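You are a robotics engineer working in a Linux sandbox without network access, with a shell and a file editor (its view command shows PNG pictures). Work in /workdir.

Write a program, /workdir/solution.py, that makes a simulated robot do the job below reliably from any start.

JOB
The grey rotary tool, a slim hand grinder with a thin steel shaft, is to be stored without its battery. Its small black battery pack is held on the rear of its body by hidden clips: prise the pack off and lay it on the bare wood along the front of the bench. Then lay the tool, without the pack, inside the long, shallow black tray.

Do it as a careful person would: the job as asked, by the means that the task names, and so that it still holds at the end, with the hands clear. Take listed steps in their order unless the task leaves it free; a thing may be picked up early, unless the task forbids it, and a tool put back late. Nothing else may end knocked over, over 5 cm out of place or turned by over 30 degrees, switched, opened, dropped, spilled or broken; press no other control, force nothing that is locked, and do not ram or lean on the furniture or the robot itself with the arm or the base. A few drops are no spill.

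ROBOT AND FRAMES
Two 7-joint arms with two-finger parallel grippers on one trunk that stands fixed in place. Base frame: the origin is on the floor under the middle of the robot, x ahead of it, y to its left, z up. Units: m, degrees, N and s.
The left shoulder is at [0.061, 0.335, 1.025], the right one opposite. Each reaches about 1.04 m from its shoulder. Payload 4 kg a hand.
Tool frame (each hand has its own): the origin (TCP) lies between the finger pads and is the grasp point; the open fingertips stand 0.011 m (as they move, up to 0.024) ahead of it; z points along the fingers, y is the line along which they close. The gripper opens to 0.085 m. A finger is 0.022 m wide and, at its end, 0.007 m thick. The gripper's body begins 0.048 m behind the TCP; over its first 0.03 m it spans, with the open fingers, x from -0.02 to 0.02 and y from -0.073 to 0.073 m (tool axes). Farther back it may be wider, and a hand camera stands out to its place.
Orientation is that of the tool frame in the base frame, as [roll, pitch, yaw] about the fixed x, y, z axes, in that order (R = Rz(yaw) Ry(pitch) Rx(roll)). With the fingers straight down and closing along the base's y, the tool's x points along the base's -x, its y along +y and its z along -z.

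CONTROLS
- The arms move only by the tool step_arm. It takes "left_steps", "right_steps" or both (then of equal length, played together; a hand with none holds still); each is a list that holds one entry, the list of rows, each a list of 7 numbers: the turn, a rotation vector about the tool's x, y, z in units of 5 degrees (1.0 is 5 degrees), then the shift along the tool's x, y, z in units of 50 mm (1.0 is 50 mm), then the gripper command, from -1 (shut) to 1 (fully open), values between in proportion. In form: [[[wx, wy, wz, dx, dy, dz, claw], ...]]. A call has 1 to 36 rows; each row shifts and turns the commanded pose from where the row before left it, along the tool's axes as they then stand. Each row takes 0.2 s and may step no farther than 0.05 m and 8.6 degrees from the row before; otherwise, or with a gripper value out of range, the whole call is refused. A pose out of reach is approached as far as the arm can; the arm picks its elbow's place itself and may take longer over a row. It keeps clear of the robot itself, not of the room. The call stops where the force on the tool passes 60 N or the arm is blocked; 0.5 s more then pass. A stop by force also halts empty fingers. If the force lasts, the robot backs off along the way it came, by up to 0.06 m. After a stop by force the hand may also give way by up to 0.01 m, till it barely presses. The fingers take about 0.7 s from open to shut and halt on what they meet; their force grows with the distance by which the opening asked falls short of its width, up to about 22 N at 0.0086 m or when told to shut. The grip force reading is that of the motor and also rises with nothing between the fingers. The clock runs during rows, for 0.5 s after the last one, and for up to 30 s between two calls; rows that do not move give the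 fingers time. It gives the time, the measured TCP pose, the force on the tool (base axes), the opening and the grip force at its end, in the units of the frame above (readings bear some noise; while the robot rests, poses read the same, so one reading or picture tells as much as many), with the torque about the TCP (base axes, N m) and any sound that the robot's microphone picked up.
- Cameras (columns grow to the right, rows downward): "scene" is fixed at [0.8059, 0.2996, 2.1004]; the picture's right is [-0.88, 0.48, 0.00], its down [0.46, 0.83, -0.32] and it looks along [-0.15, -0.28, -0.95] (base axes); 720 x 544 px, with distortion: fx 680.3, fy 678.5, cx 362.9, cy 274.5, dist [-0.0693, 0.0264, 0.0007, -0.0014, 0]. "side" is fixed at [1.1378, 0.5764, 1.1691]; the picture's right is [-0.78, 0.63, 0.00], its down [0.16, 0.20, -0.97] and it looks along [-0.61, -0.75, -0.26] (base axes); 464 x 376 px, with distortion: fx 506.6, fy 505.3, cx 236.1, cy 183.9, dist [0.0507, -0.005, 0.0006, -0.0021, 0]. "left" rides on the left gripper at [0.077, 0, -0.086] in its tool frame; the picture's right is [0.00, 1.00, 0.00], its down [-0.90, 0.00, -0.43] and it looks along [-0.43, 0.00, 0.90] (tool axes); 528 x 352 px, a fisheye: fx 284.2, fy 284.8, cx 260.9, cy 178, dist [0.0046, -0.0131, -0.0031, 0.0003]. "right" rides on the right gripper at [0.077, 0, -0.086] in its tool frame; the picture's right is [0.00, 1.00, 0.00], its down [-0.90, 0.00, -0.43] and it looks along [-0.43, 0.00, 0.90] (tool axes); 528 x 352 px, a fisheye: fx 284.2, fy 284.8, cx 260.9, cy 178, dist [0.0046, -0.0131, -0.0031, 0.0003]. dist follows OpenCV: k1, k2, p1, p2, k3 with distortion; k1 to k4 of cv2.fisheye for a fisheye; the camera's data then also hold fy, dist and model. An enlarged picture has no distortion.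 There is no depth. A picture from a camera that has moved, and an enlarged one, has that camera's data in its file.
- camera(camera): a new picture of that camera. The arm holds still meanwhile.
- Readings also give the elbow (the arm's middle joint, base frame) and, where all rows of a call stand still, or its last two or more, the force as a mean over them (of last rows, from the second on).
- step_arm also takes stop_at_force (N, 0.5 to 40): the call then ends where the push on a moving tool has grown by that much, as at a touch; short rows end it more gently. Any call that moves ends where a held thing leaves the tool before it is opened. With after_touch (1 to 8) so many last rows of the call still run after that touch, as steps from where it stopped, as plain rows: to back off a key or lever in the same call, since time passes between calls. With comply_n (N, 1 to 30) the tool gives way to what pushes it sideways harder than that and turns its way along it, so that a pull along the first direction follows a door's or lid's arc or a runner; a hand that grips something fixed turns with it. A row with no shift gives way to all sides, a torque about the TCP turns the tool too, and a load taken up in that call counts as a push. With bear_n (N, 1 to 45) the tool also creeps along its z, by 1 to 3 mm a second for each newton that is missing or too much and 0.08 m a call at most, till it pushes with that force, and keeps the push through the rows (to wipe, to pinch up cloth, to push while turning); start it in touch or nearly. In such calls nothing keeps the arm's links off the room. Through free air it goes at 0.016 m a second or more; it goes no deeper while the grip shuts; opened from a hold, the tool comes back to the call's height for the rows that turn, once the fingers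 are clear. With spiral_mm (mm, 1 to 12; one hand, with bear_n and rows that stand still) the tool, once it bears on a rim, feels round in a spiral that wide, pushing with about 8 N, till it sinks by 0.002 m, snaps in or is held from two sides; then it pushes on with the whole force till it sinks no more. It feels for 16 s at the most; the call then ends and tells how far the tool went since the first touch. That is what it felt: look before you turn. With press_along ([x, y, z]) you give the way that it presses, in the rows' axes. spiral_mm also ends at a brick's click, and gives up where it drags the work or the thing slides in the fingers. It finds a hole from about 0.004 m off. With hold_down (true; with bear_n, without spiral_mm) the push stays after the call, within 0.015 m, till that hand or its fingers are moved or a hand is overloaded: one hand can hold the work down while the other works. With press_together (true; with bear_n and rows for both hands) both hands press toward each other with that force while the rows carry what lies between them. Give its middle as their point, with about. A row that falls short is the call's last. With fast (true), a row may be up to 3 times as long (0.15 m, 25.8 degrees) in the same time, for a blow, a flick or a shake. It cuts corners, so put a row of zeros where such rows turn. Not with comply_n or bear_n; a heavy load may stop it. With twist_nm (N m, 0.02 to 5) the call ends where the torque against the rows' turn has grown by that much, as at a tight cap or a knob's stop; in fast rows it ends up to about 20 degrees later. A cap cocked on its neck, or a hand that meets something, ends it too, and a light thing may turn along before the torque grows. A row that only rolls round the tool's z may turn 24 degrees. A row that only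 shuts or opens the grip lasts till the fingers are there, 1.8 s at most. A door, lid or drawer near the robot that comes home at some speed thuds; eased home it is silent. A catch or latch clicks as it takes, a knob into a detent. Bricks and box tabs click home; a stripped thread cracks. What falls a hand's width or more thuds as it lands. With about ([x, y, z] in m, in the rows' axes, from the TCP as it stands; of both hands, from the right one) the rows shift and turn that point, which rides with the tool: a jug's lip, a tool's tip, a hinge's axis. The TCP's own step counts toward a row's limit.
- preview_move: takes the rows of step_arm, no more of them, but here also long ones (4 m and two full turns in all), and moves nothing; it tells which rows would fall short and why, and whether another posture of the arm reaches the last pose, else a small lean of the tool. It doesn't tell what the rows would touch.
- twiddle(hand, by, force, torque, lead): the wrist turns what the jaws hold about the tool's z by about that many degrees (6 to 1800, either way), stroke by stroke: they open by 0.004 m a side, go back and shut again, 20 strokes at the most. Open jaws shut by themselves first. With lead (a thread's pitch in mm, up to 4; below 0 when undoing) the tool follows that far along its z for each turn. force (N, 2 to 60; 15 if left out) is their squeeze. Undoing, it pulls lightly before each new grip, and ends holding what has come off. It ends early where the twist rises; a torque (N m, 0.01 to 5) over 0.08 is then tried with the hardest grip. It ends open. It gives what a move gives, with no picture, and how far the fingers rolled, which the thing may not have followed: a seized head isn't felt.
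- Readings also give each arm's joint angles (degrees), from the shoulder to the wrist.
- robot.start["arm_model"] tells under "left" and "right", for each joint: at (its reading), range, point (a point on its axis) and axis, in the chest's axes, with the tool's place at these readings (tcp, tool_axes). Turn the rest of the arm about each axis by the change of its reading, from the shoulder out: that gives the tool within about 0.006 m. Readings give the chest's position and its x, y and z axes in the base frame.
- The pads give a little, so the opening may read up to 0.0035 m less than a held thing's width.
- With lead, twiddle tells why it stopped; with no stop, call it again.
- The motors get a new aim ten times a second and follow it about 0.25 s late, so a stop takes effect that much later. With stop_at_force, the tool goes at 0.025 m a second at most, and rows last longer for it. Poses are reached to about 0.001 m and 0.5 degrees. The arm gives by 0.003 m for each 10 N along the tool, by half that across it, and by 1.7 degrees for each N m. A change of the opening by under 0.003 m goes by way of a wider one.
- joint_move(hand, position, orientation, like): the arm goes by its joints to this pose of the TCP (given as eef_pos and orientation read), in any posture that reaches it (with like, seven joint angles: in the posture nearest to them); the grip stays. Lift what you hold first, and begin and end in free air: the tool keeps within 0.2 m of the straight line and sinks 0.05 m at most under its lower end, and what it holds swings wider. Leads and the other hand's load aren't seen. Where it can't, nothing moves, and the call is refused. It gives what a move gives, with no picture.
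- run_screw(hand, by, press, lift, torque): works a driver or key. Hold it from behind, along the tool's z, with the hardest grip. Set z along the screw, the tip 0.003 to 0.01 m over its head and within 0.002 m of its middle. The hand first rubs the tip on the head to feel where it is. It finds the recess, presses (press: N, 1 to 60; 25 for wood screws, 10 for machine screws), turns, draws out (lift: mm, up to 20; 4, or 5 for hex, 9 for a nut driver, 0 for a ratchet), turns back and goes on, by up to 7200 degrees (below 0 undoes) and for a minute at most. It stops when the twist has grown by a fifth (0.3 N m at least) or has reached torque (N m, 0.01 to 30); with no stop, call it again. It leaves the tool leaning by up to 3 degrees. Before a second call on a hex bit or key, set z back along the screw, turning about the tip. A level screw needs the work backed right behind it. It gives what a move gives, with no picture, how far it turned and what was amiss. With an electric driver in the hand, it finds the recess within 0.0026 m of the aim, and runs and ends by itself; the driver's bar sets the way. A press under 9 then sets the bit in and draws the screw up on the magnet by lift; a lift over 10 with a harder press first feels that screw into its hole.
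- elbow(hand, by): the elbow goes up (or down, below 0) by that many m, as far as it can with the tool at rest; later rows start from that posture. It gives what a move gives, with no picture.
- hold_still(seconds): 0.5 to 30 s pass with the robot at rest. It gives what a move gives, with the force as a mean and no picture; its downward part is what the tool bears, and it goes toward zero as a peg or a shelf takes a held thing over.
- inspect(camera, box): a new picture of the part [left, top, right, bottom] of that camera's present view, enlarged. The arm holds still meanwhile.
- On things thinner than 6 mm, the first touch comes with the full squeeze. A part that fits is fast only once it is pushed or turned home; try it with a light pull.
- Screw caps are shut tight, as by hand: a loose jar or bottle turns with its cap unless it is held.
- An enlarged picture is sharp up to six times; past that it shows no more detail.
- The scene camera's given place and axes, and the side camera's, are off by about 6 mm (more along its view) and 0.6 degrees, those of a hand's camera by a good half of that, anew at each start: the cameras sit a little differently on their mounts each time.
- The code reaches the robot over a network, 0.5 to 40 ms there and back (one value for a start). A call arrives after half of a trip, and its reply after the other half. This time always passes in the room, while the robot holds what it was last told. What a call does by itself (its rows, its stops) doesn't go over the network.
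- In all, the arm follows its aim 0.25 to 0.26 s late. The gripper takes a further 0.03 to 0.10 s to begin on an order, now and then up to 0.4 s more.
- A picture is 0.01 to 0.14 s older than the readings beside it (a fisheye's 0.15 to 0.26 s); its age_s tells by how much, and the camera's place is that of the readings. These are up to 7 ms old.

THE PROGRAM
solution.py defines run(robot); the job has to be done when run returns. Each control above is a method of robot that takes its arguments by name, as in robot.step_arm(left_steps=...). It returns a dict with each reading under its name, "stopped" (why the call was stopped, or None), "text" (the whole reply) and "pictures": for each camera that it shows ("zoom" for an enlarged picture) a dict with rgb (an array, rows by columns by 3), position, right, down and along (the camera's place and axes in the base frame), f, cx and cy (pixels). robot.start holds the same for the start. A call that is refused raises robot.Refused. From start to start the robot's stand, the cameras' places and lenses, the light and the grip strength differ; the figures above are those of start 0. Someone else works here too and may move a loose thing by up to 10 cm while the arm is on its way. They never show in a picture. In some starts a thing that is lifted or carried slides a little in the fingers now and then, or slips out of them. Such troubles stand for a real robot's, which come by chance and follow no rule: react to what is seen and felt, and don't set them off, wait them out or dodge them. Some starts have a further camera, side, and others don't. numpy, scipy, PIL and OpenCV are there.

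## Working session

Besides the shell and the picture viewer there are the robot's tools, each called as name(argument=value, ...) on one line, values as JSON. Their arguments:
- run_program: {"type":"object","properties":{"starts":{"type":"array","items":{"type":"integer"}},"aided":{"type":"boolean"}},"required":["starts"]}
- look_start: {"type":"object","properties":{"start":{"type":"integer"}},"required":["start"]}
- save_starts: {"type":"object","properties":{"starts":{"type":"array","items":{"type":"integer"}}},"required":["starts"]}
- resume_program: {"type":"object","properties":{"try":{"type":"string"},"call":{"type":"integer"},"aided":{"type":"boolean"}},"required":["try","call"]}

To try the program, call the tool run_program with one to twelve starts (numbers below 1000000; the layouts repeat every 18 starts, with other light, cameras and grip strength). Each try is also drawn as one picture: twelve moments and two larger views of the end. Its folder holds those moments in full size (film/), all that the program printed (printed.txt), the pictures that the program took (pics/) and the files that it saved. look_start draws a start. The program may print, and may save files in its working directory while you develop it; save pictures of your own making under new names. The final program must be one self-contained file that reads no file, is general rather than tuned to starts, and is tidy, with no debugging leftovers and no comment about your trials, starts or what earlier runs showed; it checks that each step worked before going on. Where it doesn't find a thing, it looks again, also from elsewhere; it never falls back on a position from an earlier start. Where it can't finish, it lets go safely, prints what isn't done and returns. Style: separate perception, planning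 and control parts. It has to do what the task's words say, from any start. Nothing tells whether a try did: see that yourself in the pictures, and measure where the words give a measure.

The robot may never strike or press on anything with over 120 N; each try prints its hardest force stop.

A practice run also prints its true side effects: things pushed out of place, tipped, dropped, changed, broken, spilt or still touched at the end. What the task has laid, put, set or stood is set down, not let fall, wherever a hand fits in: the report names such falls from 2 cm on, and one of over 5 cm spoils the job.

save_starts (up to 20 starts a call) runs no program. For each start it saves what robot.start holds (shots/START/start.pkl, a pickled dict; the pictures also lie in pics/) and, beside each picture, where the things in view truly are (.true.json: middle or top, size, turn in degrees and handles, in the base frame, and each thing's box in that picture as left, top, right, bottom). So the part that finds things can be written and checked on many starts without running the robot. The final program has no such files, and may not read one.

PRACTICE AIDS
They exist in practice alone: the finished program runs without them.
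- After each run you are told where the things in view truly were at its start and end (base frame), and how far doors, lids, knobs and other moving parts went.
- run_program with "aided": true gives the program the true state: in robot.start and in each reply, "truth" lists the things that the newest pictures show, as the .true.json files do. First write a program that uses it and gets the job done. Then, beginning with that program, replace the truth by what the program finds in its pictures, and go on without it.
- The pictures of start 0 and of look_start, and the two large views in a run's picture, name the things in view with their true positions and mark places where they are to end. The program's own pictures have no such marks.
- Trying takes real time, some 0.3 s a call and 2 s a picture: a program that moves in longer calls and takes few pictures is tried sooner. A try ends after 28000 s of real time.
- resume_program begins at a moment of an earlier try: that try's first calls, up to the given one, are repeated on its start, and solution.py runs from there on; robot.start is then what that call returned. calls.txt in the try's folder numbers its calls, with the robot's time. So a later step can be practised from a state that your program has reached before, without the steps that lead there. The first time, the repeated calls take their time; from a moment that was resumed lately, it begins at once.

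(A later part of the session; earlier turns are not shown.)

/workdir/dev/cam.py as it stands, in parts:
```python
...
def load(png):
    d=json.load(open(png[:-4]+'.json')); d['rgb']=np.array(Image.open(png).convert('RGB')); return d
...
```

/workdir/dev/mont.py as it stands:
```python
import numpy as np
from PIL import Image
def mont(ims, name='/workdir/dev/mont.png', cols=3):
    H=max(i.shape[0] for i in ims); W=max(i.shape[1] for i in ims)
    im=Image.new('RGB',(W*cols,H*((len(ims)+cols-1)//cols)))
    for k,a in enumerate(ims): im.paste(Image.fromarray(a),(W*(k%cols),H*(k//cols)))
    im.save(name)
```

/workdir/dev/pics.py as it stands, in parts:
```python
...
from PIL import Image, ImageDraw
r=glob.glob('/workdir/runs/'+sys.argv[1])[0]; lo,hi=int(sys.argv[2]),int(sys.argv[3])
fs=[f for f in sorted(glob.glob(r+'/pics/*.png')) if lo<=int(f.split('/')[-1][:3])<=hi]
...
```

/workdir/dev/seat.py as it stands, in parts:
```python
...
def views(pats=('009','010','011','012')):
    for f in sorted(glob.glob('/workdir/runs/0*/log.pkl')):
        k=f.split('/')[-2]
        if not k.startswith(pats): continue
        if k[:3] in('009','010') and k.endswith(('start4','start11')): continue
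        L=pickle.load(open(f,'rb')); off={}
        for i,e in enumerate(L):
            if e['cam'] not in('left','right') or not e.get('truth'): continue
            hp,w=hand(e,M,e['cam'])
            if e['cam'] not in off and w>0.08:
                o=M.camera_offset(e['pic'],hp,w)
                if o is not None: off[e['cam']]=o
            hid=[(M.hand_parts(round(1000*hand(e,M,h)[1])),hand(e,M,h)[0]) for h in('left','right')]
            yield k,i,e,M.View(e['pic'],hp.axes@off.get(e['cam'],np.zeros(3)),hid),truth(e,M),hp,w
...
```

```bash
cd /workdir; for s in 40 42; do echo == $s; grep -n -v "^ *preview" runs/022_start$s/log.txt | cut -c1-230 | sed -n 20,75p; done
```

```text
== 40
20:     find_tool [ 0.7335 -0.1493  0.8784] h 0.0 rise 0.0 rate 0.67 ERR [1.5 0.7 1.4] 0.0 1.2s
21:  29.3 hold_tool/shut_on/set_opening l [0.6767, -0.148, 0.8803] F [0.04, -0.09, 0.05] w 0.0343 j [74, 66, 36, 78, 80, 29, 42] 
22:  31.8 prise_pack/hold_tool/move l [0.7207, -0.192, 0.8813] F [0.0, 0.0, 0.8] w 0.0343 j [57, 62, 23, 81, 154, 27, -2] 
23:  33.4 look_at/bring/travel r [0.7888, -0.2218, 1.0273] F [-0.6, 0.5, -0.3] w 0.0853 j [14, 49, -2, 40, 19, 72, -43] 
24:  pic 6 right look_at/view/view tool [0.775, -0.217, 0.877] 154/1 pack [0.735, -0.198, 0.902] 154/1 tray [0.8, 0.15, 0.869] -90/0
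25:     find_tool [ 0.7728 -0.2164  0.8784] h -25.8 rise 0.0 rate 0.65 ERR [ 1.4 -1.1  1.4] 0.2 1.6s
26:  36.8 deal_with_pack/prise_pack/travel r [0.7349, -0.1974, 0.961] F [0.2, -0.4, -0.4] w 0.04 j [11, 56, -7, 34, 10, 86, -41] 
27:  pic 7 right prise_pack/view/view tool [0.775, -0.217, 0.877] 154/1 pack [0.735, -0.198, 0.902] 154/1 tray [0.8, 0.15, 0.869] -90/0
28:     find_seated_pack [ 0.7372 -0.1991  0.9024] h -27.3 rise 0.0 rate 0.67 ERR [ 2.2 -1.1  0.4] -1.3 size [32. 20. 14.] 0.0s
29:  37.8 prise_pack/take/move r [0.7364, -0.1994, 0.9604] F [-0.9, 1.0, 0.0] w 0.04 j [11, 57, -7, 32, 10, 88, -40] 
30:  40.1 prise_pack/take/feel_toward r [0.7357, -0.1988, 0.9217] F [0.2, -1.5, -0.4] w 0.04 j [10, 56, -7, 40, 10, 80, -41] 
31:  41.6 take/shut_on/set_opening r [0.7358, -0.1989, 0.9217] F [0.03, -0.03, -0.06] w 0.0201 j [10, 56, -7, 40, 10, 80, -41] ['heard: pop']
32:  42.6 prise_pack/prise/force_after r [0.7358, -0.1989, 0.9217] F [0.44, 0.04, 0.01] w 0.0201 j [10, 56, -7, 40, 10, 80, -41] 
33:  43.7 prise_pack/prise/force_after r [0.7359, -0.1981, 0.9232] F [-0.22, -0.35, 0.48] w 0.0201 j [11, 56, -7, 39, 10, 80, -41] 
34:  44.8 prise_pack/prise/force_after r [0.7355, -0.1983, 0.9239] F [0.14, -0.05, -0.55] w 0.0201 j [11, 56, -7, 40, 10, 79, -41] 
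35:  46.0 prise_pack/prise/force_after r [0.7355, -0.199, 0.9258] F [0.14, 0.08, -0.71] w 0.0201 j [11, 55, -7, 42, 10, 78, -42] 
36:  47.1 prise_pack/prise/force_after r [0.7356, -0.1989, 0.9265] F [-0.05, 0.12, -0.85] w 0.0201 j [11, 54, -6, 42, 11, 77, -42] 
37:  48.2 prise_pack/prise/force_after r [0.7355, -0.1987, 0.9273] F [0.18, -0.03, -0.8] w 0.0201 j [11, 54, -6, 44, 11, 76, -42] 
38:  49.4 prise_pack/prise/force_after r [0.735, -0.1987, 0.9283] F [-0.17, -0.25, -0.57] w 0.0201 j [11, 54, -6, 44, 11, 76, -42] 
39:  50.5 prise_pack/prise/force_after r [0.7342, -0.1986, 0.9295] F [0.02, 0.03, -0.36] w 0.0201 j [11, 53, -6, 45, 11, 75, -43] 
40:  51.6 prise_pack/prise/force_after r [0.734, -0.1974, 0.9306] F [-0.19, 0.06, -0.13] w 0.0201 j [12, 53, -6, 46, 12, 74, -43] 
41:FAULT droppack 0.01
42:  53.6 prise_pack/lay_pack/move r [0.7567, -0.2893, 0.8951] F [0.4, 0.2, -0.8] w 0.0 j [2, 58, -7, 40, 9, 76, -33] 
43:Setback: injected slip.
44:  55.1 carry_out/let_go/release r [0.7548, -0.2883, 0.9489] F [-0.2, -0.7, -0.8] w 0.0 j [3, 57, -7, 33, 9, 85, -32] 
45:  56.2 carry_out/let_go/feel_toward l [0.7213, -0.1917, 0.8802] F [0.1, 0.1, -0.4] w 0.0343 j [57, 62, 22, 81, 153, 28, -2] ["stopped in row 1 (left hand): the force on the tool changed by as much as was asked; the commanded po
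46:  57.5 let_go/release/set_opening l [0.7213, -0.1918, 0.8802] F [0.06, 0.14, -0.01] w 0.0498 j [57, 62, 22, 81, 153, 28, -2] 
47:  59.1 carry_out/let_go/release l [0.6615, -0.1643, 0.905] F [-0.5, -0.2, 0.1] w 0.0498 j [61, 54, 21, 96, 153, 35, -2] 
48:  60.8 park/travel/untwist l [0.6608, -0.1659, 1.0554] F [0.0, -0.2, 0.2] w 0.0849 j [67, 40, 32, 92, 147, 15, 7] 
49:  61.7 park/travel/untwist l [0.6617, -0.1637, 1.0539] F [-1.2, 0.4, 0.0] w 0.0849 j [67, 40, 31, 92, 147, 16, 7] 
50:  70.1 park/travel/untwist l [0.3925, 0.3948, 1.1245] F [0.0, 0.1, -0.3] w 0.0849 j [-16, -7, -1, 101, -4, 72, 16] 
51:  71.0 bring/park/travel l [0.3925, 0.3948, 1.1246] F [0.0, -1.1, -0.9] w 0.0849 j [-16, -7, -1, 101, -4, 72, 15] 
52:  72.4 look_at/bring/travel r [0.7884, -0.2229, 1.0278] F [0.1, -0.2, -1.0] w 0.0853 j [15, 49, 0, 41, 17, 72, -43] 
53:  pic 8 right look_at/view/view tool [0.775, -0.218, 0.877] 154/0 pack [0.736, -0.199, 0.902] 44/0 tray [0.8, 0.15, 0.869] -90/0
54:     find_tool [ 0.7729 -0.2152  0.8784] h -25.6 rise 0.0 rate 0.71 ERR [1.5 1.1 1.4] 0.4 1.6s
55:     find_seated_pack [ 0.7368 -0.1979  0.9024] h -25.6 rise 0.0 rate 0.10 ERR [0.8 1.1 0.4] 20.4 size [32. 20. 14.] 0.1s
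56:  80.2 hold_tool/reach_behind_tool/travel l [0.6608, -0.1614, 0.9037] F [-0.3, -0.7, 0.8] w 0.0682 j [44, 53, -5, 96, -33, -44, -158] 
57:  pic 9 right track_tool/view/view tool [0.775, -0.218, 0.877] 154/0 pack [0.736, -0.199, 0.902] 44/0 tray [0.8, 0.15, 0.869] -90/0
58:     find_tool [ 0.7734 -0.2162  0.8784] h -25.7 rise 0.0 rate 0.69 ERR [2.  0.  1.4] 0.3 1.4s
59:  85.2 prise_pack/hold_tool/feel_toward l [0.7187, -0.1916, 0.8836] F [0.3, -1.0, -0.4] w 0.0682 j [40, 60, -8, 81, -34, -38, -152] 
60:  pic 10 right track_tool/view/view tool [0.775, -0.218, 0.877] 154/0 pack [0.736, -0.199, 0.902] 44/0 tray [0.8, 0.15, 0.869] -90/0
61:     find_tool [ 0.7731 -0.216   0.8784] h -25.7 rise 0.0 rate 0.59 ERR [1.7 0.3 1.4] 0.3 1.7s
62:  88.4 hold_tool/shut_on/set_opening l [0.7189, -0.1915, 0.8836] F [-0.04, 0.06, 0.21] w 0.0341 j [40, 61, -8, 81, -34, -38, -152] 
63:  89.4 prise_pack/hold_tool/move l [0.7178, -0.1904, 0.8836] F [-0.5, 0.0, 0.3] w 0.0341 j [41, 60, -8, 82, -35, -38, -152] 
64:  pic 11 right look_at/view/view tool [0.774, -0.217, 0.877] 155/0 pack [0.734, -0.199, 0.902] 44/0 tray [0.8, 0.15, 0.869] -90/0
65:     find_tool [ 0.7725 -0.2153  0.8784] h -24.9 rise 0.0 rate 0.63 ERR [2.1 0.  1.4] 0.1 1.6s
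66:  92.7 deal_with_pack/prise_pack/travel r [0.7336, -0.1977, 0.9591] F [-0.6, -0.4, 0.3] w 0.0401 j [11, 56, -6, 34, 8, 86, -40] 
67:  pic 12 right prise_pack/view/view tool [0.774, -0.217, 0.877] 155/0 pack [0.734, -0.199, 0.902] 44/0 tray [0.8, 0.15, 0.869] -90/0
68:     find_seated_pack [ 0.7362 -0.1984  0.9024] h -24.9 rise 0.0 rate 0.10 ERR [2.2 0.6 0.4] 21.1 size [32. 20. 14.] 0.0s
69:  93.8 prise_pack/take/move r [0.7358, -0.1977, 0.9592] F [-0.2, -0.2, 0.2] w 0.0401 j [11, 56, -6, 33, 8, 86, -39] 
70:  96.0 prise_pack/take/feel_toward r [0.7351, -0.1983, 0.9227] F [-0.1, 0.1, 0.6] w 0.0401 j [11, 56, -6, 39, 8, 80, -40] 
71:  97.3 take/shut_on/set_opening r [0.7351, -0.1982, 0.923] F [-0.02, 0.06, 0.36] w 0.0368 j [11, 56, -6, 39, 8, 80, -40] 
72:  98.7 take/shut_on/set_opening r [0.7351, -0.1982, 0.923] F [-0.16, 0.13, 0.07] w 0.0524 j [11, 56, -6, 39, 8, 80, -40] 
73:Setback: the right hand shut to 0.037 m, not on 0.020 m.
74: 100.2 carry_out/let_go/release r [0.7328, -0.1981, 0.9789] F [0.1, -0.4, 0.2] w 0.0524 j [11, 56, -5, 30, 8, 90, -39] 
75: 101.2 carry_out/let_go/feel_toward l [0.7186, -0.1904, 0.8835] F [-0.3, 0.3, 0.1] w 0.0341 j [40, 60, -8, 81, -35, -38, -151] ["stopped in row 1 (left hand): the force on the tool changed by as much as was asked; the commanded
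== 42
24:  pic 5 right track_tool/view/view tool [0.736, -0.2, 0.877] 180/0 pack [0.692, -0.2, 0.901] 180/0 tray [0.8, 0.1, 0.869] -90/0
25:     find_tool [ 0.7334 -0.1995  0.8766] h 0.1 rise 0.0 rate 0.66 ERR [ 1.4  0.5 -0.4] 0.1 1.0s
26:  36.5 hold_tool/shut_on/set_opening l [0.6756, -0.1993, 0.8811] F [-0.08, 0.16, 0.08] w 0.0345 j [59, 66, 2, 65, 93, 52, 53] 
27:  39.2 prise_pack/hold_tool/move l [0.719, -0.1914, 0.881] F [0.8, 0.3, 0.3] w 0.0345 j [46, 60, 1, 81, 146, 35, 21] 
28:  41.6 look_at/bring/travel r [0.7877, -0.2226, 1.0262] F [-0.2, 0.8, 0.5] w 0.0854 j [12, 49, -10, 41, 26, 73, -46] 
29:  pic 6 right look_at/view/view tool [0.773, -0.218, 0.877] 155/0 pack [0.733, -0.199, 0.901] 155/0 tray [0.8, 0.1, 0.869] -90/0
30:     find_tool [ 0.7707 -0.2162  0.8766] h -25.1 rise 0.0 rate 0.67 ERR [ 1.3  0.1 -0.4] -0.1 1.6s
31:  45.7 deal_with_pack/prise_pack/travel r [0.7333, -0.1986, 0.9591] F [0.1, -0.2, 0.2] w 0.04 j [8, 56, -15, 34, 16, 86, -42] 
32:  pic 7 right prise_pack/view/view tool [0.773, -0.218, 0.877] 155/0 pack [0.733, -0.199, 0.901] 155/0 tray [0.8, 0.1, 0.869] -90/0
33:     find_seated_pack [ 0.7343 -0.1988  0.9006] h -26.5 rise 0.0 rate 0.64 ERR [ 1.3  0.2 -0.4] -1.5 size [32. 20. 14.] 0.1s
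34:  46.8 prise_pack/take/move r [0.7331, -0.1982, 0.9592] F [0.5, -0.5, 1.4] w 0.04 j [9, 56, -15, 34, 16, 86, -42] 
35:  49.1 prise_pack/take/feel_toward r [0.7331, -0.1974, 0.9195] F [0.0, 0.8, 0.5] w 0.04 j [8, 57, -16, 39, 18, 81, -44] 
36:  50.6 take/shut_on/set_opening r [0.733, -0.1979, 0.9197] F [-0.59, -0.73, 0.29] w 0.0198 j [8, 57, -16, 39, 18, 81, -44] 
37:  51.6 prise_pack/prise/force_after r [0.733, -0.1979, 0.9197] F [-0.72, -1.71, 0.81] w 0.0198 j [8, 57, -16, 39, 18, 81, -44] 
38:  52.7 prise_pack/prise/force_after r [0.7324, -0.1983, 0.9198] F [-0.46, -1.39, -0.24] w 0.0198 j [8, 57, -16, 40, 18, 80, -44] 
39:  53.9 prise_pack/prise/force_after r [0.7322, -0.1984, 0.9201] F [0.24, -1.07, -2.0] w 0.0198 j [8, 56, -16, 41, 18, 80, -44] 
40:  55.0 prise_pack/prise/force_after r [0.7322, -0.198, 0.9204] F [0.25, -1.3, -2.73] w 0.0198 j [8, 56, -16, 42, 19, 79, -45] 
41:  56.2 prise_pack/prise/force_after r [0.7318, -0.1983, 0.9216] F [0.42, -1.19, -3.8] w 0.0198 j [8, 55, -16, 43, 19, 78, -45] 
42:  57.3 prise_pack/prise/force_after r [0.7317, -0.198, 0.9219] F [0.4, -1.19, -6.81] w 0.0198 j [8, 55, -16, 44, 19, 77, -45] 
43:  58.4 prise_pack/prise/force_after r [0.7311, -0.1976, 0.9228] F [0.93, -1.72, -7.56] w 0.0198 j [8, 55, -16, 44, 19, 76, -46] 
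44:  59.6 prise_pack/prise/force_after r [0.7304, -0.1976, 0.9235] F [1.4, -1.96, -8.21] w 0.0198 j [8, 54, -16, 46, 20, 75, -46] 
45:  60.9 prise_pack/prise/force_after r [0.7301, -0.1966, 0.9283] F [0.15, -0.15, -1.61] w 0.0198 j [9, 53, -15, 46, 20, 75, -46] ['heard: pop']
46:FAULT droppack 0.13
47:  62.9 prise_pack/lay_pack/move r [0.7555, -0.288, 0.8922] F [0.3, 0.7, 0.3] w 0.0002 j [0, 60, -16, 39, 17, 78, -36] 
48:Setback: injected slip.
49:  64.4 carry_out/let_go/release r [0.7538, -0.2868, 0.9472] F [0.0, 0.2, 0.5] w 0.0002 j [1, 58, -16, 32, 17, 86, -35] 
50:  65.4 carry_out/let_go/feel_toward l [0.7186, -0.1921, 0.881] F [0.6, 0.4, 0.4] w 0.0345 j [46, 60, 1, 81, 146, 34, 21] ["stopped in row 1 (left hand): the force on the tool changed by as much as was asked; the commanded pose 
51:  66.8 let_go/release/set_opening l [0.7185, -0.1922, 0.8808] F [0.05, -0.14, 0.06] w 0.0496 j [46, 60, 1, 81, 146, 35, 21] 
52:  68.3 carry_out/let_go/release l [0.6594, -0.1647, 0.9048] F [-0.1, 0.7, 0.8] w 0.0496 j [47, 53, -1, 95, 147, 42, 19] 
53:  70.0 park/travel/untwist l [0.6597, -0.1636, 1.0547] F [0.1, 0.3, -0.3] w 0.0852 j [52, 38, 8, 92, 130, 24, 35] 
54:  71.0 park/travel/untwist l [0.6601, -0.165, 1.0542] F [0.0, 1.0, -0.7] w 0.0852 j [53, 38, 8, 92, 130, 24, 35] 
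55:  78.4 park/travel/untwist l [0.3939, 0.3939, 1.1248] F [-0.1, 0.4, -0.3] w 0.0852 j [-16, -7, -1, 100, -4, 72, 15] 
56:  79.4 bring/park/travel l [0.393, 0.3938, 1.125] F [0.3, -0.3, 0.0] w 0.0852 j [-16, -7, -1, 100, -4, 72, 15] 
57:  80.8 look_at/bring/travel r [0.7853, -0.2229, 1.0265] F [-0.8, 0.7, 0.9] w 0.0849 j [12, 48, -9, 42, 25, 71, -46] 
58:  pic 8 right look_at/view/view tool [0.773, -0.217, 0.877] 155/0 pack [0.734, -0.199, 0.902] 47/0 tray [0.8, 0.1, 0.869] -90/0
59:     find_tool [ 0.7717 -0.214   0.8766] h -24.3 rise 0.0 rate 0.68 ERR [ 2.4  1.4 -0.4] 0.7 1.6s
60:     find_seated_pack [ 0.7352 -0.1975  0.9006] h -24.3 rise 0.0 rate 0.09 ERR [ 1.2  1.5 -1.4] 18.7 size [32. 20. 14.] 0.1s
61:  88.8 hold_tool/reach_behind_tool/travel l [0.6608, -0.1627, 0.9069] F [0.7, -0.2, 0.6] w 0.0684 j [53, 53, 8, 96, -33, -40, -168] 
62:  pic 9 right track_tool/view/view tool [0.773, -0.217, 0.877] 155/0 pack [0.734, -0.199, 0.902] 47/0 tray [0.8, 0.1, 0.869] -90/0
63:     find_tool [ 0.771  -0.216   0.8766] h -24.8 rise 0.0 rate 0.69 ERR [ 1.7 -0.6 -0.4] 0.2 1.7s
64:  94.1 prise_pack/hold_tool/feel_toward l [0.7178, -0.1906, 0.8796] F [0.0, 0.2, -0.3] w 0.0684 j [44, 60, -2, 81, -35, -36, -156] 
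65:  pic 10 right track_tool/view/view tool [0.773, -0.217, 0.877] 155/0 pack [0.734, -0.199, 0.902] 47/0 tray [0.8, 0.1, 0.869] -90/0
66:     find_tool [ 0.7709 -0.2159  0.8766] h -24.7 rise 0.0 rate 0.63 ERR [ 1.6 -0.6 -0.4] 0.3 1.5s
67:  97.2 hold_tool/shut_on/set_opening l [0.7176, -0.1908, 0.8799] F [0.33, -0.11, -0.18] w 0.0343 j [44, 60, -2, 81, -35, -36, -156] 
68:  98.1 prise_pack/hold_tool/move l [0.7176, -0.1908, 0.8799] F [-0.1, -0.3, 0.6] w 0.0343 j [44, 60, -2, 81, -35, -36, -156] 
69:  99.1 look_at/bring/travel r [0.7873, -0.2234, 1.0249] F [0.1, -0.3, 0.4] w 0.0849 j [12, 48, -9, 42, 25, 72, -46] 
70:  pic 11 right look_at/view/view tool [0.774, -0.217, 0.877] 155/0 pack [0.734, -0.199, 0.902] 47/0 tray [0.8, 0.1, 0.869] -90/0
71:     find_tool [ 0.771  -0.2154  0.8766] h -25.1 rise 0.0 rate 0.67 ERR [ 0.6 -0.1 -0.4] -0.1 1.1s
72: 101.9 deal_with_pack/prise_pack/travel r [0.7337, -0.1983, 0.9614] F [-0.1, -0.2, -0.3] w 0.0399 j [9, 56, -14, 33, 16, 87, -42] 
73:  pic 12 right prise_pack/view/view tool [0.774, -0.217, 0.877] 155/0 pack [0.735, -0.199, 0.902] 47/0 tray [0.8, 0.1, 0.869] -90/0
74:     find_seated_pack [ 0.7347 -0.1985  0.9006] h -25.1 rise 0.0 rate 0.08 ERR [-0.3  0.5 -1.4] 17.9 size [32. 20. 14.] 0.0s
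75: 102.9 prise_pack/take/move r [0.7335, -0.1975, 0.9616] F [-0.9, -0.1, 0.1] w 0.0399 j [9, 56, -14, 33, 16, 88, -42] 
76: 105.3 prise_pack/take/feel_toward r [0.7338, -0.1987, 0.919] F [-0.4, -0.3, 0.2] w 0.0399 j [8, 57, -14, 40, 16, 80, -43] 
77: 106.7 take/shut_on/set_opening r [0.7338, -0.1985, 0.919] F [-0.27, 0.26, -0.08] w 0.0365 j [8, 57, -14, 40, 16, 80, -43] 
78: 108.0 take/shut_on/set_opening r [0.7338, -0.1985, 0.9191] F [-0.06, 0.08, 0.05] w 0.0521 j [8, 57, -14, 40, 16, 80, -43] 
79:Setback: the right hand shut to 0.036 m, not on 0.020 m.
```

```bash
cd /workdir; cat > dev/show.py <<'E'
import sys, pickle, glob, numpy as np
sys.path.insert(0,'/workdir/dev')
from mont import mont
import cv2
ims=[]
for a in sys.argv[1:]:
    r,ks=a.split(':')
    L=pickle.load(open(glob.glob('/workdir/runs/'+r)[0]+'/log.pkl','rb'))
    for k in ks.split(','):
        im=np.array(L[int(k)]['pic']['rgb']).copy()
        if im.shape[0]>400: im=cv2.resize(im,(466,352))
        cv2.putText(im,r[-8:]+' '+k+' '+L[int(k)]['tag'].split('/')[0],(4,14),0,0.45,(255,255,0),1); ims.append(im)
mont(ims)
E
python dev/show.py 022_start40:7,8,12 022_start42:7,8,12
```

```text
(no output)
```

View /workdir/dev/mont.png

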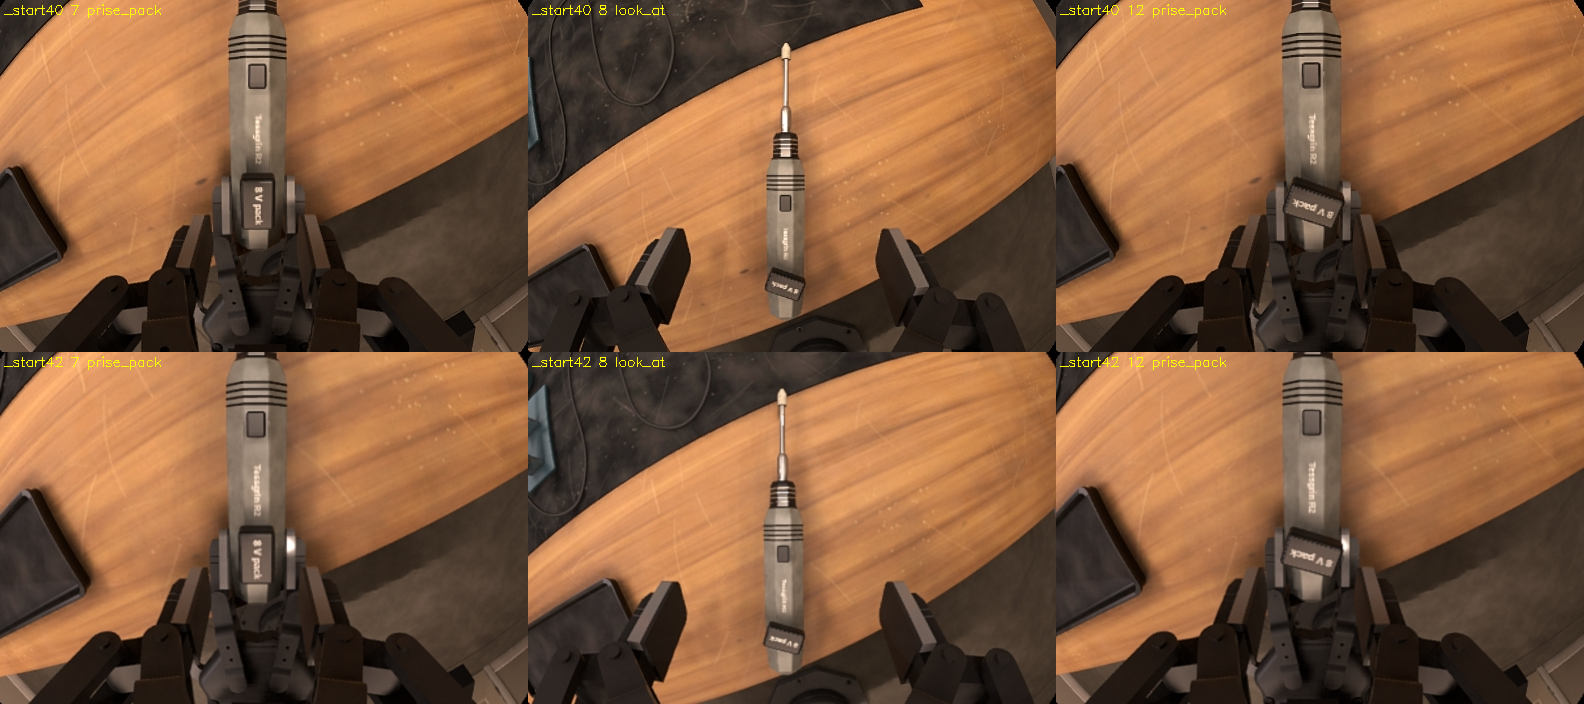

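```bash
cd /workdir; grep -n "FAULT\|Setback\|plan_transfers" runs/022_start37/log.txt | cut -c1-330 | head -40; echo; awk '/FAULT droptool/{c++} c>=1' runs/022_start37/log.txt | cut -c1-260 | sed -n 1,60p
```

```text
37:FAULT droppack 0.63
39:Setback: injected slip.
79:     plan_transfers (3, [('left', 0.066, [-0.0065, 0.0, 0.015], [0.71, 0.0, -0.71], [0.798, 0.199, 0.882], [-0.14, 0.0, 0.99], -90), ('right', 0.066, [-0.0065, 0.0, 0.015], [0.71, 0.0, -0.71], [0.796, 0.101, 0.883], [-0.28, 0.0, 0.96], 90)]) 0.2s
90:FAULT droptool 0.66
92:Setback: injected slip.
102:     plan_transfers (3, [('left', 0.066, [-0.0065, -0.0052, 0.0183], [0.71, 0.19, -0.68], [0.798, 0.199, 0.882], [-0.14, 0.0, 0.99], -90), ('left', 0.066, [-0.004, -0.0099, 0.0223], [0.5, 0.35, -0.79], [0.798, 0.199, 0.882], [-0.14, 0.0, 0.99], -90)]) 0.2s
112:Setback: the left hand did not get there: the arm fell short.
122:     plan_transfers (3, [('left', 0.066, [-0.0065, -0.0052, 0.0183], [0.71, 0.19, -0.68], [0.798, 0.2, 0.882], [-0.14, -0.0, 0.99], -90), ('left', 0.066, [-0.004, -0.0099, 0.0223], [0.5, 0.35, -0.79], [0.798, 0.2, 0.882], [-0.14, -0.0, 0.99], -90)]) 0.2s
132:Setback: the left hand did not get there: the arm fell short.
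142:     plan_transfers (3, [('left', 0.066, [-0.0065, -0.0052, 0.0183], [0.71, 0.19, -0.68], [0.798, 0.199, 0.882], [-0.14, 0.0, 0.99], -90), ('left', 0.066, [-0.004, -0.0099, 0.0223], [0.5, 0.35, -0.79], [0.798, 0.199, 0.882], [-0.14, 0.0, 0.99], -90)]) 0.2s
152:Setback: the left hand did not get there: the arm fell short.
162:     plan_transfers (3, [('left', 0.066, [-0.0065, -0.0052, 0.0183], [0.71, 0.19, -0.68], [0.798, 0.199, 0.882], [-0.14, 0.0, 0.99], -90), ('left', 0.066, [-0.004, -0.0099, 0.0223], [0.5, 0.35, -0.79], [0.798, 0.199, 0.882], [-0.14, 0.0, 0.99], -90)]) 0.2s
172:Setback: the left hand did not get there: the arm fell short.
182:     plan_transfers (3, [('left', 0.066, [-0.0065, -0.0052, 0.0183], [0.71, 0.19, -0.68], [0.798, 0.198, 0.882], [-0.14, 0.0, 0.99], -90), ('left', 0.066, [-0.004, -0.0099, 0.0223], [0.5, 0.35, -0.79], [0.798, 0.198, 0.882], [-0.14, 0.0, 0.99], -90)]) 0.2s
192:Setback: the left hand did not get there: the arm fell short.
202:     plan_transfers (3, [('left', 0.066, [-0.0065, -0.0052, 0.0183], [0.71, 0.19, -0.68], [0.798, 0.199, 0.882], [-0.14, 0.0, 0.99], -90), ('left', 0.066, [-0.004, -0.0099, 0.0223], [0.5, 0.35, -0.79], [0.798, 0.199, 0.882], [-0.14, 0.0, 0.99], -90)]) 0.2s
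212:Setback: the left hand did not get there: the arm fell short.
222:     plan_transfers (3, [('left', 0.066, [-0.0065, -0.0052, 0.0183], [0.71, 0.19, -0.68], [0.798, 0.2, 0.882], [-0.14, 0.0, 0.99], -90), ('left', 0.066, [-0.004, -0.0099, 0.0223], [0.5, 0.35, -0.79], [0.798, 0.2, 0.882], [-0.14, 0.0, 0.99], -90)]) 0.2s
232:Setback: the left hand did not get there: the arm fell short.
250:Setback: the tool no longer lies in the tray.
257:     plan_transfers (3, [('left', 0.066, [-0.0065, -0.0052, 0.0183], [0.71, 0.19, -0.68], [0.798, 0.199, 0.882], [-0.14, 0.0, 0.99], -90), ('left', 0.066, [-0.004, -0.0099, 0.0223], [0.5, 0.35, -0.79], [0.798, 0.199, 0.882], [-0.14, 0.0, 0.99], -90)]) 0.2s
267:Setback: the left hand did not get there: the arm fell short.
277:     plan_transfers (3, [('left', 0.066, [-0.0065, -0.0052, 0.0183], [0.71, 0.19, -0.68], [0.798, 0.198, 0.882], [-0.14, 0.0, 0.99], -90), ('left', 0.066, [-0.004, -0.0099, 0.0223], [0.5, 0.35, -0.79], [0.798, 0.198, 0.882], [-0.14, 0.0, 0.99], -90)]) 0.2s
287:Setback: the left hand did not get there: the arm fell short.
297:     plan_transfers (3, [('left', 0.066, [-0.0065, -0.0052, 0.0183], [0.71, 0.19, -0.68], [0.798, 0.199, 0.882], [-0.14, 0.0, 0.99], -90), ('left', 0.066, [-0.004, -0.0099, 0.0223], [0.5, 0.35, -0.79], [0.798, 0.199, 0.882], [-0.14, 0.0, 0.99], -90)]) 0.2s

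FAULT droptool 0.66
 123.6 store_tool/transfer_tool/move l [0.7929, -0.1146, 0.9206] F [-0.8, -0.6, -2.8] w 0.034 j [18, 82, -65, 2, 24, 74, 74] ['left hand out of reach, approached as far as the arm can: row 4 (row 4: joint 4 at its end (1 is at the shoulder); short by 0.006 m a
Setback: injected slip.
 125.7 carry_out/let_go/feel_toward l [0.7933, -0.1146, 0.8936] F [0.1, -0.7, -1.9] w 0.034 j [15, 83, -69, 9, 29, 69, 73] ["stopped in row 2 (left hand): the force on the tool changed by as much as was asked; the commanded pose now lies on the row's line, as 
 127.0 let_go/release/set_opening l [0.7932, -0.1147, 0.8935] F [0.01, 0.02, -0.26] w 0.0496 j [15, 83, -69, 9, 29, 69, 73] 
 128.5 carry_out/let_go/release l [0.7892, -0.0935, 0.948] F [0.6, 0.6, 0.0] w 0.0496 j [11, 78, -71, 14, 30, 70, 70] 
 130.9 look_at/bring/travel l [0.7508, -0.1359, 1.0205] F [-0.8, 0.5, -0.3] w 0.0853 j [28, 56, -22, 35, 22, 56, -7] 
  pic 17 left look_at/view/view tool [0.798, -0.125, 0.877] 93/0 pack [0.778, -0.435, 0.867] 156/0 tray [0.8, 0.15, 0.869] -90/0
     find_tool [ 0.7986 -0.1213  0.8784] h -86.9 rise 0.0 rate 0.65 ERR [ 0.8 -0.3  1.4] 0.1 1.6s
 135.1 look_at/bring/travel l [0.7684, 0.1511, 1.0198] F [0.0, -0.8, -0.5] w 0.0853 j [12, 44, -13, 52, 19, 61, -24] 
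  pic 18 left look_at/view/view tool [0.798, -0.125, 0.877] 93/0 pack [0.778, -0.435, 0.867] 156/0 tray [0.8, 0.15, 0.869] -90/0
     find_tray [0.8005 0.1496 0.8704] h 89.9 rise 0.0 rate 0.68 ERR [ 0.5 -0.4  1.4] -0.1 0.5s
     plan_transfers (3, [('left', 0.066, [-0.0065, -0.0052, 0.0183], [0.71, 0.19, -0.68], [0.798, 0.199, 0.882], [-0.14, 0.0, 0.99], -90), ('left', 0.066, [-0.004, -0.0099, 0.0223], [0.5, 0.35, -0.79], [0.798, 0.199, 0.882], [-0.14, 0.0, 0.99], -90)]) 0.2s
 139.0 hover/bring/travel l [0.7941, -0.1174, 0.9516] F [0.3, 0.3, -0.7] w 0.0665 j [10, 72, -51, 27, 13, 55, 73] 
  pic 19 left track_tool/view/view tool [0.798, -0.125, 0.877] 93/0 pack [0.778, -0.435, 0.867] 156/0 tray [0.8, 0.15, 0.869] -90/0
     find_tool [ 0.7974 -0.1221  0.8784] h -86.9 rise 0.0 rate 0.63 ERR [-0.4 -1.1  1.4] 0.1 1.3s
 141.3 transfer_tool/take/move l [0.7917, -0.1147, 0.9521] F [-0.9, 0.0, -0.5] w 0.0665 j [10, 72, -51, 28, 13, 56, 73] 
 144.2 transfer_tool/take/feel_toward l [0.7924, -0.1159, 0.8966] F [0.6, -0.5, -1.1] w 0.0665 j [9, 75, -51, 32, 13, 49, 76] 
 145.8 take/shut_on/set_opening l [0.7923, -0.1158, 0.8966] F [-0.03, -0.22, 0.26] w 0.0363 j [9, 75, -52, 32, 13, 50, 76] 
  pic 20 left track_tool/view/view tool [0.798, -0.124, 0.877] 93/0 pack [0.778, -0.435, 0.867] 156/0 tray [0.8, 0.15, 0.869] -90/0
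     find_tool [ 0.7972 -0.1191  0.8784] h -86.4 rise 0.0 rate 0.60 ERR [-0.6  0.9  1.4] 0.6 1.7s
 149.4 store_tool/transfer_tool/move l [0.793, -0.1122, 0.9248] F [-0.6, -0.2, -2.9] w 0.0363 j [16, 80, -52, 7, 11, 72, 76] ['left hand out of reach, approached as far as the arm can: row 4 (row 4: joint 4 at its end (1 is at the shoulder); short by 0.003 m a
Setback: the left hand did not get there: the arm fell short.
 151.5 carry_out/let_go/feel_toward l [0.7938, -0.1118, 0.8973] F [0.2, 1.2, -0.4] w 0.0363 j [14, 81, -52, 13, 11, 67, 77] ["stopped in row 2 (left hand): the force on the tool changed by as much as was asked; the commanded pose now lies on the row's line, as
 152.8 let_go/release/set_opening l [0.7937, -0.112, 0.8973] F [-0.16, 0.16, -0.21] w 0.0512 j [15, 81, -52, 10, 10, 68, 78] 
 154.5 carry_out/let_go/release l [0.7887, -0.0909, 0.9529] F [0.0, 0.6, 0.2] w 0.0512 j [12, 76, -51, 13, 10, 71, 76] 
 156.9 look_at/bring/travel l [0.7498, -0.1333, 1.02] F [-0.7, -0.4, 1.1] w 0.0854 j [28, 55, -19, 36, 20, 55, -7] 
  pic 21 left look_at/view/view tool [0.795, -0.121, 0.877] 91/0 pack [0.778, -0.435, 0.867] 156/0 tray [0.8, 0.15, 0.869] -90/0
     find_tool [ 0.7948 -0.1167  0.8784] h -88.7 rise 0.0 rate 0.67 ERR [-0.1  0.3  1.4] 0.3 1.4s
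 160.8 look_at/bring/travel l [0.7684, 0.1508, 1.0182] F [0.7, 0.5, -0.2] w 0.0854 j [12, 44, -11, 52, 18, 61, -24] 
  pic 22 left look_at/view/view tool [0.795, -0.121, 0.877] 91/0 pack [0.778, -0.435, 0.867] 156/0 tray [0.8, 0.15, 0.869] -90/0
     find_tray [0.8006 0.1509 0.8704] h 90.0 rise 0.0 rate 0.67 ERR [0.6 0.9 1.4] 0.0 0.5s
     plan_transfers (3, [('left', 0.066, [-0.0065, -0.0052, 0.0183], [0.71, 0.19, -0.68], [0.798, 0.2, 0.882], [-0.14, -0.0, 0.99], -90), ('left', 0.066, [-0.004, -0.0099, 0.0223], [0.5, 0.35, -0.79], [0.798, 0.2, 0.882], [-0.14, -0.0, 0.99], -90)]) 0.2s
 164.8 hover/bring/travel l [0.7901, -0.11, 0.9521] F [0.3, 0.8, 0.0] w 0.0665 j [10, 72, -51, 26, 11, 58, 76] 
  pic 23 left track_tool/view/view tool [0.795, -0.121, 0.877] 91/0 pack [0.778, -0.435, 0.867] 156/0 tray [0.8, 0.15, 0.869] -90/0
     find_tool [ 0.7948 -0.1173  0.8784] h -88.7 rise 0.0 rate 0.61 ERR [-0.1 -0.3  1.4] 0.3 1.7s
 167.4 transfer_tool/take/move l [0.7899, -0.1109, 0.9521] F [-0.9, 0.4, 0.1] w 0.0665 j [10, 72, -51, 26, 11, 58, 76] 
 170.4 transfer_tool/take/feel_toward l [0.7895, -0.1117, 0.8966] F [0.7, 0.3, 0.1] w 0.0665 j [8, 75, -50, 32, 11, 50, 78] 
 171.9 take/shut_on/set_opening l [0.7895, -0.1117, 0.8969] F [-0.23, -0.06, -0.04] w 0.0365 j [8, 75, -50, 33, 11, 50, 78] 
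  pic 24 left track_tool/view/view tool [0.796, -0.121, 0.877] 91/0 pack [0.778, -0.435, 0.867] 156/0 tray [0.8, 0.15, 0.869] -90/0
     find_tool [ 0.795  -0.1161  0.8784] h -88.3 rise 0.0 rate 0.60 ERR [-0.9  0.9  1.4] 0.7 1.8s
 175.6 store_tool/transfer_tool/move l [0.7923, -0.1082, 0.9258] F [0.7, 0.2, -2.9] w 0.0365 j [17, 81, -51, 2, 10, 75, 78] ['left hand out of reach, approached as far as the arm can: row 4 (row 4: joint 4 at its end (1 is at the shoulder); short by 0.004 m an
Setback: the left hand did not get there: the arm fell short.
 177.7 carry_out/let_go/feel_toward l [0.7919, -0.1087, 0.8979] F [0.2, 1.1, -0.6] w 0.0365 j [14, 81, -54, 11, 13, 69, 78] ["stopped in row 3 (left hand): the force on the tool changed by as much as was asked; the commanded pose now lies on the row's line, as
 179.0 let_go/release/set_opening l [0.7919, -0.1087, 0.8978] F [-0.21, -0.08, -0.43] w 0.0516 j [14, 81, -54, 11, 13, 69, 78] 
 180.5 carry_out/let_go/release l [0.7877, -0.0872, 0.9528] F [-0.3, 0.2, 0.9] w 0.0516 j [12, 76, -54, 13, 13, 72, 76] 
 182.9 look_at/bring/travel l [0.7482, -0.1301, 1.0211] F [-0.5, -0.8, -0.4] w 0.0851 j [27, 54, -22, 39, 22, 54, -8] 
  pic 25 left look_at/view/view tool [0.794, -0.119, 0.877] 90/0 pack [0.778, -0.435, 0.867] 156/0 tray [0.8, 0.15, 0.869] -90/0
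     find_tool [ 0.7942 -0.1155  0.8784] h -90.2 rise 0.0 rate 0.67 ERR [ 0.2 -0.5  1.4] -0.2 1.7s
 187.2 look_at/bring/travel l [0.767, 0.1517, 1.0195] F [-0.3, 0.2, -0.8] w 0.0851 j [12, 44, -13, 52, 20, 61, -25] 
  pic 26 left look_at/view/view tool [0.794, -0.119, 0.877] 90/0 pack [0.778, -0.435, 0.867] 156/0 tray [0.8, 0.15, 0.869] -90/0
     find_tray [0.8006 0.1497 0.8704] h 89.9 rise 0.0 rate 0.68 ERR [ 0.6 -0.3  1.4] -0.1 0.7s
     plan_transfers (3, [('left', 0.066, [-0.0065, -0.0052, 0.0183], [0.71, 0.19, -0.68], [0.798, 0.199, 0.882], [-0.14, 0.0, 0.99], -90), ('left', 0.066, [-0.004, -0.0099, 0.0223], [0.5, 0.35, -0.79], [0.798, 0.199, 0.882], [-0.14, 0.0, 0.99], -90)]) 0.2s
 191.6 hover/bring/travel l [0.7905, -0.1097, 0.9513] F [0.1, -1.1, -0.4] w 0.0665 j [11, 74, -52, 22, 12, 61, 78] 
  pic 27 left track_tool/view/view tool [0.794, -0.119, 0.877] 90/0 pack [0.778, -0.435, 0.867] 156/0 tray [0.8, 0.15, 0.869] -90/0
     find_tool [ 0.7938 -0.1159  0.8784] h -90.1 rise 0.0 rate 0.63 ERR [-0.2 -0.9  1.4] -0.1 1.4s
 193.9 transfer_tool/take/move l [0.7884, -0.1088, 0.9518] F [0.0, 0.1, 0.5] w 0.0665 j [10, 73, -52, 25, 12, 59, 78] 
 196.9 transfer_tool/take/feel_toward l [0.7885, -0.1094, 0.8962] F [-0.2, 0.6, -0.2] w 0.0665 j [8, 76, -54, 31, 15, 53, 79] 
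 198.4 take/shut_on/set_opening l [0.7886, -0.1093, 0.8963] F [-0.06, 0.0, 0.19] w 0.0365 j [8, 76, -54, 31, 15, 53, 79] 
  pic 28 left track_tool/view/view tool [0.794, -0.119, 0.877] 90/0 pack [0.778, -0.435, 0.867] 156/0 tray [0.8, 0.15, 0.869] -90/0
```

```bash
cd /workdir; grep -n "FAULT\|Setback\|plan_transfers\|tool_margin" runs/022_start43/log.txt | cut -c1-200 | head -60; echo; grep -n "FAULT\|Setback\|plan_transfers\|tool_margin" runs/022_start39/log.txt | cut -c1-200 | head -30
```

```text
43:FAULT droppack 0.31
45:Setback: injected slip.
85:     plan_transfers (3, [('left', 0.066, [-0.0065, 0.0, 0.015], [0.71, 0.0, -0.71], [0.797, 0.199, 0.88], [-0.14, 0.0, 0.99], -90), ('right', 0.066, [-0.0065, 0.0, 0.015], [0.71, 0.0, -0.71], [0.79
96:Setback: what the left hand held has slipped out.
107:     plan_transfers (3, [('left', 0.066, [-0.0065, 0.0, 0.015], [0.71, 0.0, -0.71], [0.797, 0.199, 0.88], [-0.14, 0.0, 0.99], -90), ('right', 0.066, [-0.0065, 0.0, 0.015], [0.71, 0.0, -0.71], [0.7
116:FAULT droptool 0.34
118:Setback: injected slip.
129:     plan_transfers (3, [('left', 0.066, [-0.0065, 0.0, 0.015], [0.71, 0.0, -0.71], [0.798, 0.201, 0.88], [-0.14, -0.0, 0.99], -90), ('right', 0.066, [-0.0065, 0.0, 0.015], [0.71, 0.0, -0.71], [0.
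141:Setback: what the left hand held has slipped out.
151:     plan_transfers (3, [('left', 0.066, [-0.0065, -0.0052, 0.0183], [0.71, 0.19, -0.68], [0.797, 0.2, 0.88], [-0.14, 0.0, 0.99], -90), ('left', 0.066, [-0.004, -0.0099, 0.0223], [0.5, 0.35, -0.79
161:Setback: the left hand did not get there: the arm fell short.
171:     plan_transfers (3, [('left', 0.066, [-0.0065, -0.0052, 0.0183], [0.71, 0.19, -0.68], [0.797, 0.199, 0.88], [-0.14, 0.0, 0.99], -90), ('left', 0.066, [-0.004, -0.0099, 0.0223], [0.5, 0.35, -0.
181:Setback: what the left hand held has slipped out.
189:     plan_transfers (3, [('left', 0.066, [-0.0065, -0.0064, 0.0221], [0.71, 0.19, -0.68], [0.797, 0.2, 0.88], [-0.14, 0.0, 0.99], -90), ('left', 0.066, [-0.004, -0.0099, 0.0223], [0.5, 0.35, -0.79
199:Setback: what the left hand held has slipped out.
209:     plan_transfers (3, [('left', 0.066, [-0.0065, -0.0094, 0.021], [0.71, 0.29, -0.65], [0.797, 0.199, 0.88], [-0.14, 0.0, 0.99], -90), ('left', 0.066, [-0.004, -0.0099, 0.0223], [0.5, 0.35, -0.7
219:Setback: the left hand did not get there: the arm fell short.
229:     plan_transfers (3, [('left', 0.066, [-0.0065, -0.0052, 0.0183], [0.71, 0.19, -0.68], [0.797, 0.2, 0.88], [-0.14, -0.0, 0.99], -90), ('left', 0.066, [-0.004, -0.0099, 0.0223], [0.5, 0.35, -0.7
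239:Setback: what the left hand held has slipped out.
248:     tool_margin -0.3030030576127607 0.0s
256:     tool_margin -0.30192224704911674 0.0s
257:Setback: the tool no longer lies in the tray.
264:     plan_transfers (3, [('left', 0.066, [-0.0065, -0.0052, 0.0183], [0.71, 0.19, -0.68], [0.798, 0.201, 0.88], [-0.14, -0.0, 0.99], -90), ('left', 0.066, [-0.004, -0.0099, 0.0223], [0.5, 0.35, -0
275:Setback: the left hand did not get there: the arm fell short.
285:     plan_transfers (4, [('left', 0.066, [-0.0065, -0.0052, 0.0183], [0.71, 0.19, -0.68], [0.797, 0.199, 0.88], [-0.14, 0.0, 0.99], -90), ('left', 0.066, [-0.004, -0.0099, 0.0223], [0.5, 0.35, -0.
295:Setback: the left hand did not get there: the arm fell short.
305:     plan_transfers (4, [('left', 0.066, [-0.0065, -0.0052, 0.0183], [0.71, 0.19, -0.68], [0.797, 0.198, 0.88], [-0.14, 0.0, 0.99], -90), ('left', 0.066, [-0.004, -0.0099, 0.0223], [0.5, 0.35, -0.
315:Setback: the left hand did not get there: the arm fell short.
325:     plan_transfers (4, [('left', 0.066, [-0.0065, -0.0052, 0.0183], [0.71, 0.19, -0.68], [0.797, 0.199, 0.88], [-0.14, 0.0, 0.99], -90), ('left', 0.066, [-0.004, -0.0099, 0.0223], [0.5, 0.35, -0.
335:Setback: the left hand did not get there: the arm fell short.
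345:     plan_transfers (4, [('left', 0.066, [-0.0065, -0.0052, 0.0183], [0.71, 0.19, -0.68], [0.797, 0.199, 0.88], [-0.14, 0.0, 0.99], -90), ('left', 0.066, [-0.004, -0.0099, 0.0223], [0.5, 0.35, -0.
355:Setback: what the left hand held has slipped out.
363:     plan_transfers (4, [('left', 0.066, [-0.0065, -0.0021, 0.0149], [0.71, 0.1, -0.7], [0.797, 0.199, 0.88], [-0.14, 0.0, 0.99], -90), ('left', 0.066, [-0.004, -0.0056, 0.0196], [0.5, 0.24, -0.83
373:Setback: the left hand did not get there: the arm fell short.
383:     plan_transfers (3, [('left', 0.066, [-0.0065, 0.0, 0.023], [0.71, 0.0, -0.71], [0.795, 0.199, 0.88], [-0.14, -0.0, 0.99], -90), ('left', 0.066, [-0.004, -0.0038, 0.0272], [0.5, 0.12, -0.86], 
404:     tool_margin 0.010913477681082723 0.0s
410:     tool_margin 0.011718478584427205 0.0s

39:FAULT droppack 0.48
41:Setback: injected slip.
81:     plan_transfers (4, [('left', 0.066, [-0.0065, 0.0, 0.015], [0.71, 0.0, -0.71], [0.798, 0.15, 0.881], [-0.14, -0.0, 0.99], -90), ('right', 0.066, [-0.0065, 0.0, 0.015], [0.71, 0.0, -0.71], [0.7
102:FAULT droptool 0.41
104:Setback: injected slip.
119:     plan_transfers (3, [('right', 0.066, [-0.0065, 0.0, 0.015], [0.71, 0.0, -0.71], [0.795, 0.051, 0.881], [-0.28, 0.0, 0.96], 90), ('right', 0.066, [-0.004, 0.0, 0.0164], [0.5, 0.0, -0.87], [0.7
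130:FAULT droptool 0.73
132:Setback: injected slip.
144:     plan_transfers (3, [('right', 0.066, [-0.0065, 0.0041, 0.0145], [0.71, -0.19, -0.68], [0.796, 0.051, 0.881], [-0.28, -0.0, 0.96], 90), ('right', 0.066, [-0.004, 0.0045, 0.0158], [0.5, -0.24, 
161:Setback: what was being set down met something too early.
172:     plan_transfers (6, [('left', 0.05, [0.0105, 0.0021, 0.0149], [-0.71, -0.1, -0.7], [0.798, 0.051, 0.881], [-0.14, -0.0, 0.99], 90), ('right', 0.05, [-0.0065, 0.0052, 0.0183], [0.71, -0.19, -0.
176:Setback: the tool has moved.
183:     plan_transfers (6, [('left', 0.05, [0.0105, 0.0021, 0.0149], [-0.71, -0.1, -0.7], [0.798, 0.052, 0.881], [-0.14, -0.0, 0.99], 90), ('right', 0.05, [-0.0065, 0.0052, 0.0183], [0.71, -0.19, -0.
187:Setback: the tool has moved.
194:     plan_transfers (6, [('left', 0.05, [0.0105, 0.0021, 0.0149], [-0.71, -0.1, -0.7], [0.798, 0.051, 0.881], [-0.14, -0.0, 0.99], 90), ('right', 0.05, [-0.0065, 0.0052, 0.0183], [0.71, -0.19, -0.
198:Setback: the tool has moved.
205:     plan_transfers (6, [('left', 0.05, [0.0105, 0.0021, 0.0149], [-0.71, -0.1, -0.7], [0.798, 0.051, 0.881], [-0.14, -0.0, 0.99], 90), ('right', 0.05, [-0.0065, 0.0052, 0.0183], [0.71, -0.19, -0.
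209:Setback: the tool has moved.
216:     plan_transfers (6, [('left', 0.05, [0.0105, 0.0021, 0.0149], [-0.71, -0.1, -0.7], [0.798, 0.051, 0.881], [-0.14, -0.0, 0.99], 90), ('right', 0.05, [-0.0065, 0.0052, 0.0183], [0.71, -0.19, -0.
220:Setback: the tool has moved.
226:     tool_margin -0.0029832262879347926 0.0s
234:     tool_margin -0.0008052429687495366 0.0s
235:Setback: the tool no longer lies in the tray.
242:     plan_transfers (6, [('left', 0.05, [0.0105, 0.0021, 0.0149], [-0.71, -0.1, -0.7], [0.798, 0.051, 0.881], [-0.14, -0.0, 0.99], 90), ('right', 0.05, [-0.0065, 0.0052, 0.0183], [0.71, -0.19, -0.
246:Setback: the tool has moved.
253:     plan_transfers (6, [('left', 0.05, [0.0105, 0.0021, 0.0149], [-0.71, -0.1, -0.7], [0.798, 0.052, 0.881], [-0.14, -0.0, 0.99], 90), ('right', 0.05, [-0.0065, 0.0052, 0.0183], [0.71, -0.19, -0.
257:Setback: the tool has moved.
264:     plan_transfers (6, [('left', 0.05, [0.0105, 0.0021, 0.0149], [-0.71, -0.1, -0.7], [0.798, 0.051, 0.881], [-0.14, -0.0, 0.99], 90), ('right', 0.05, [-0.0065, 0.0052, 0.0183], [0.71, -0.19, -0.
268:Setback: the tool has moved.
275:     plan_transfers (6, [('left', 0.05, [0.0105, 0.0021, 0.0149], [-0.71, -0.1, -0.7], [0.798, 0.051, 0.881], [-0.14, -0.0, 0.99], 90), ('right', 0.05, [-0.0065, 0.0052, 0.0183], [0.71, -0.19, -0.
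```

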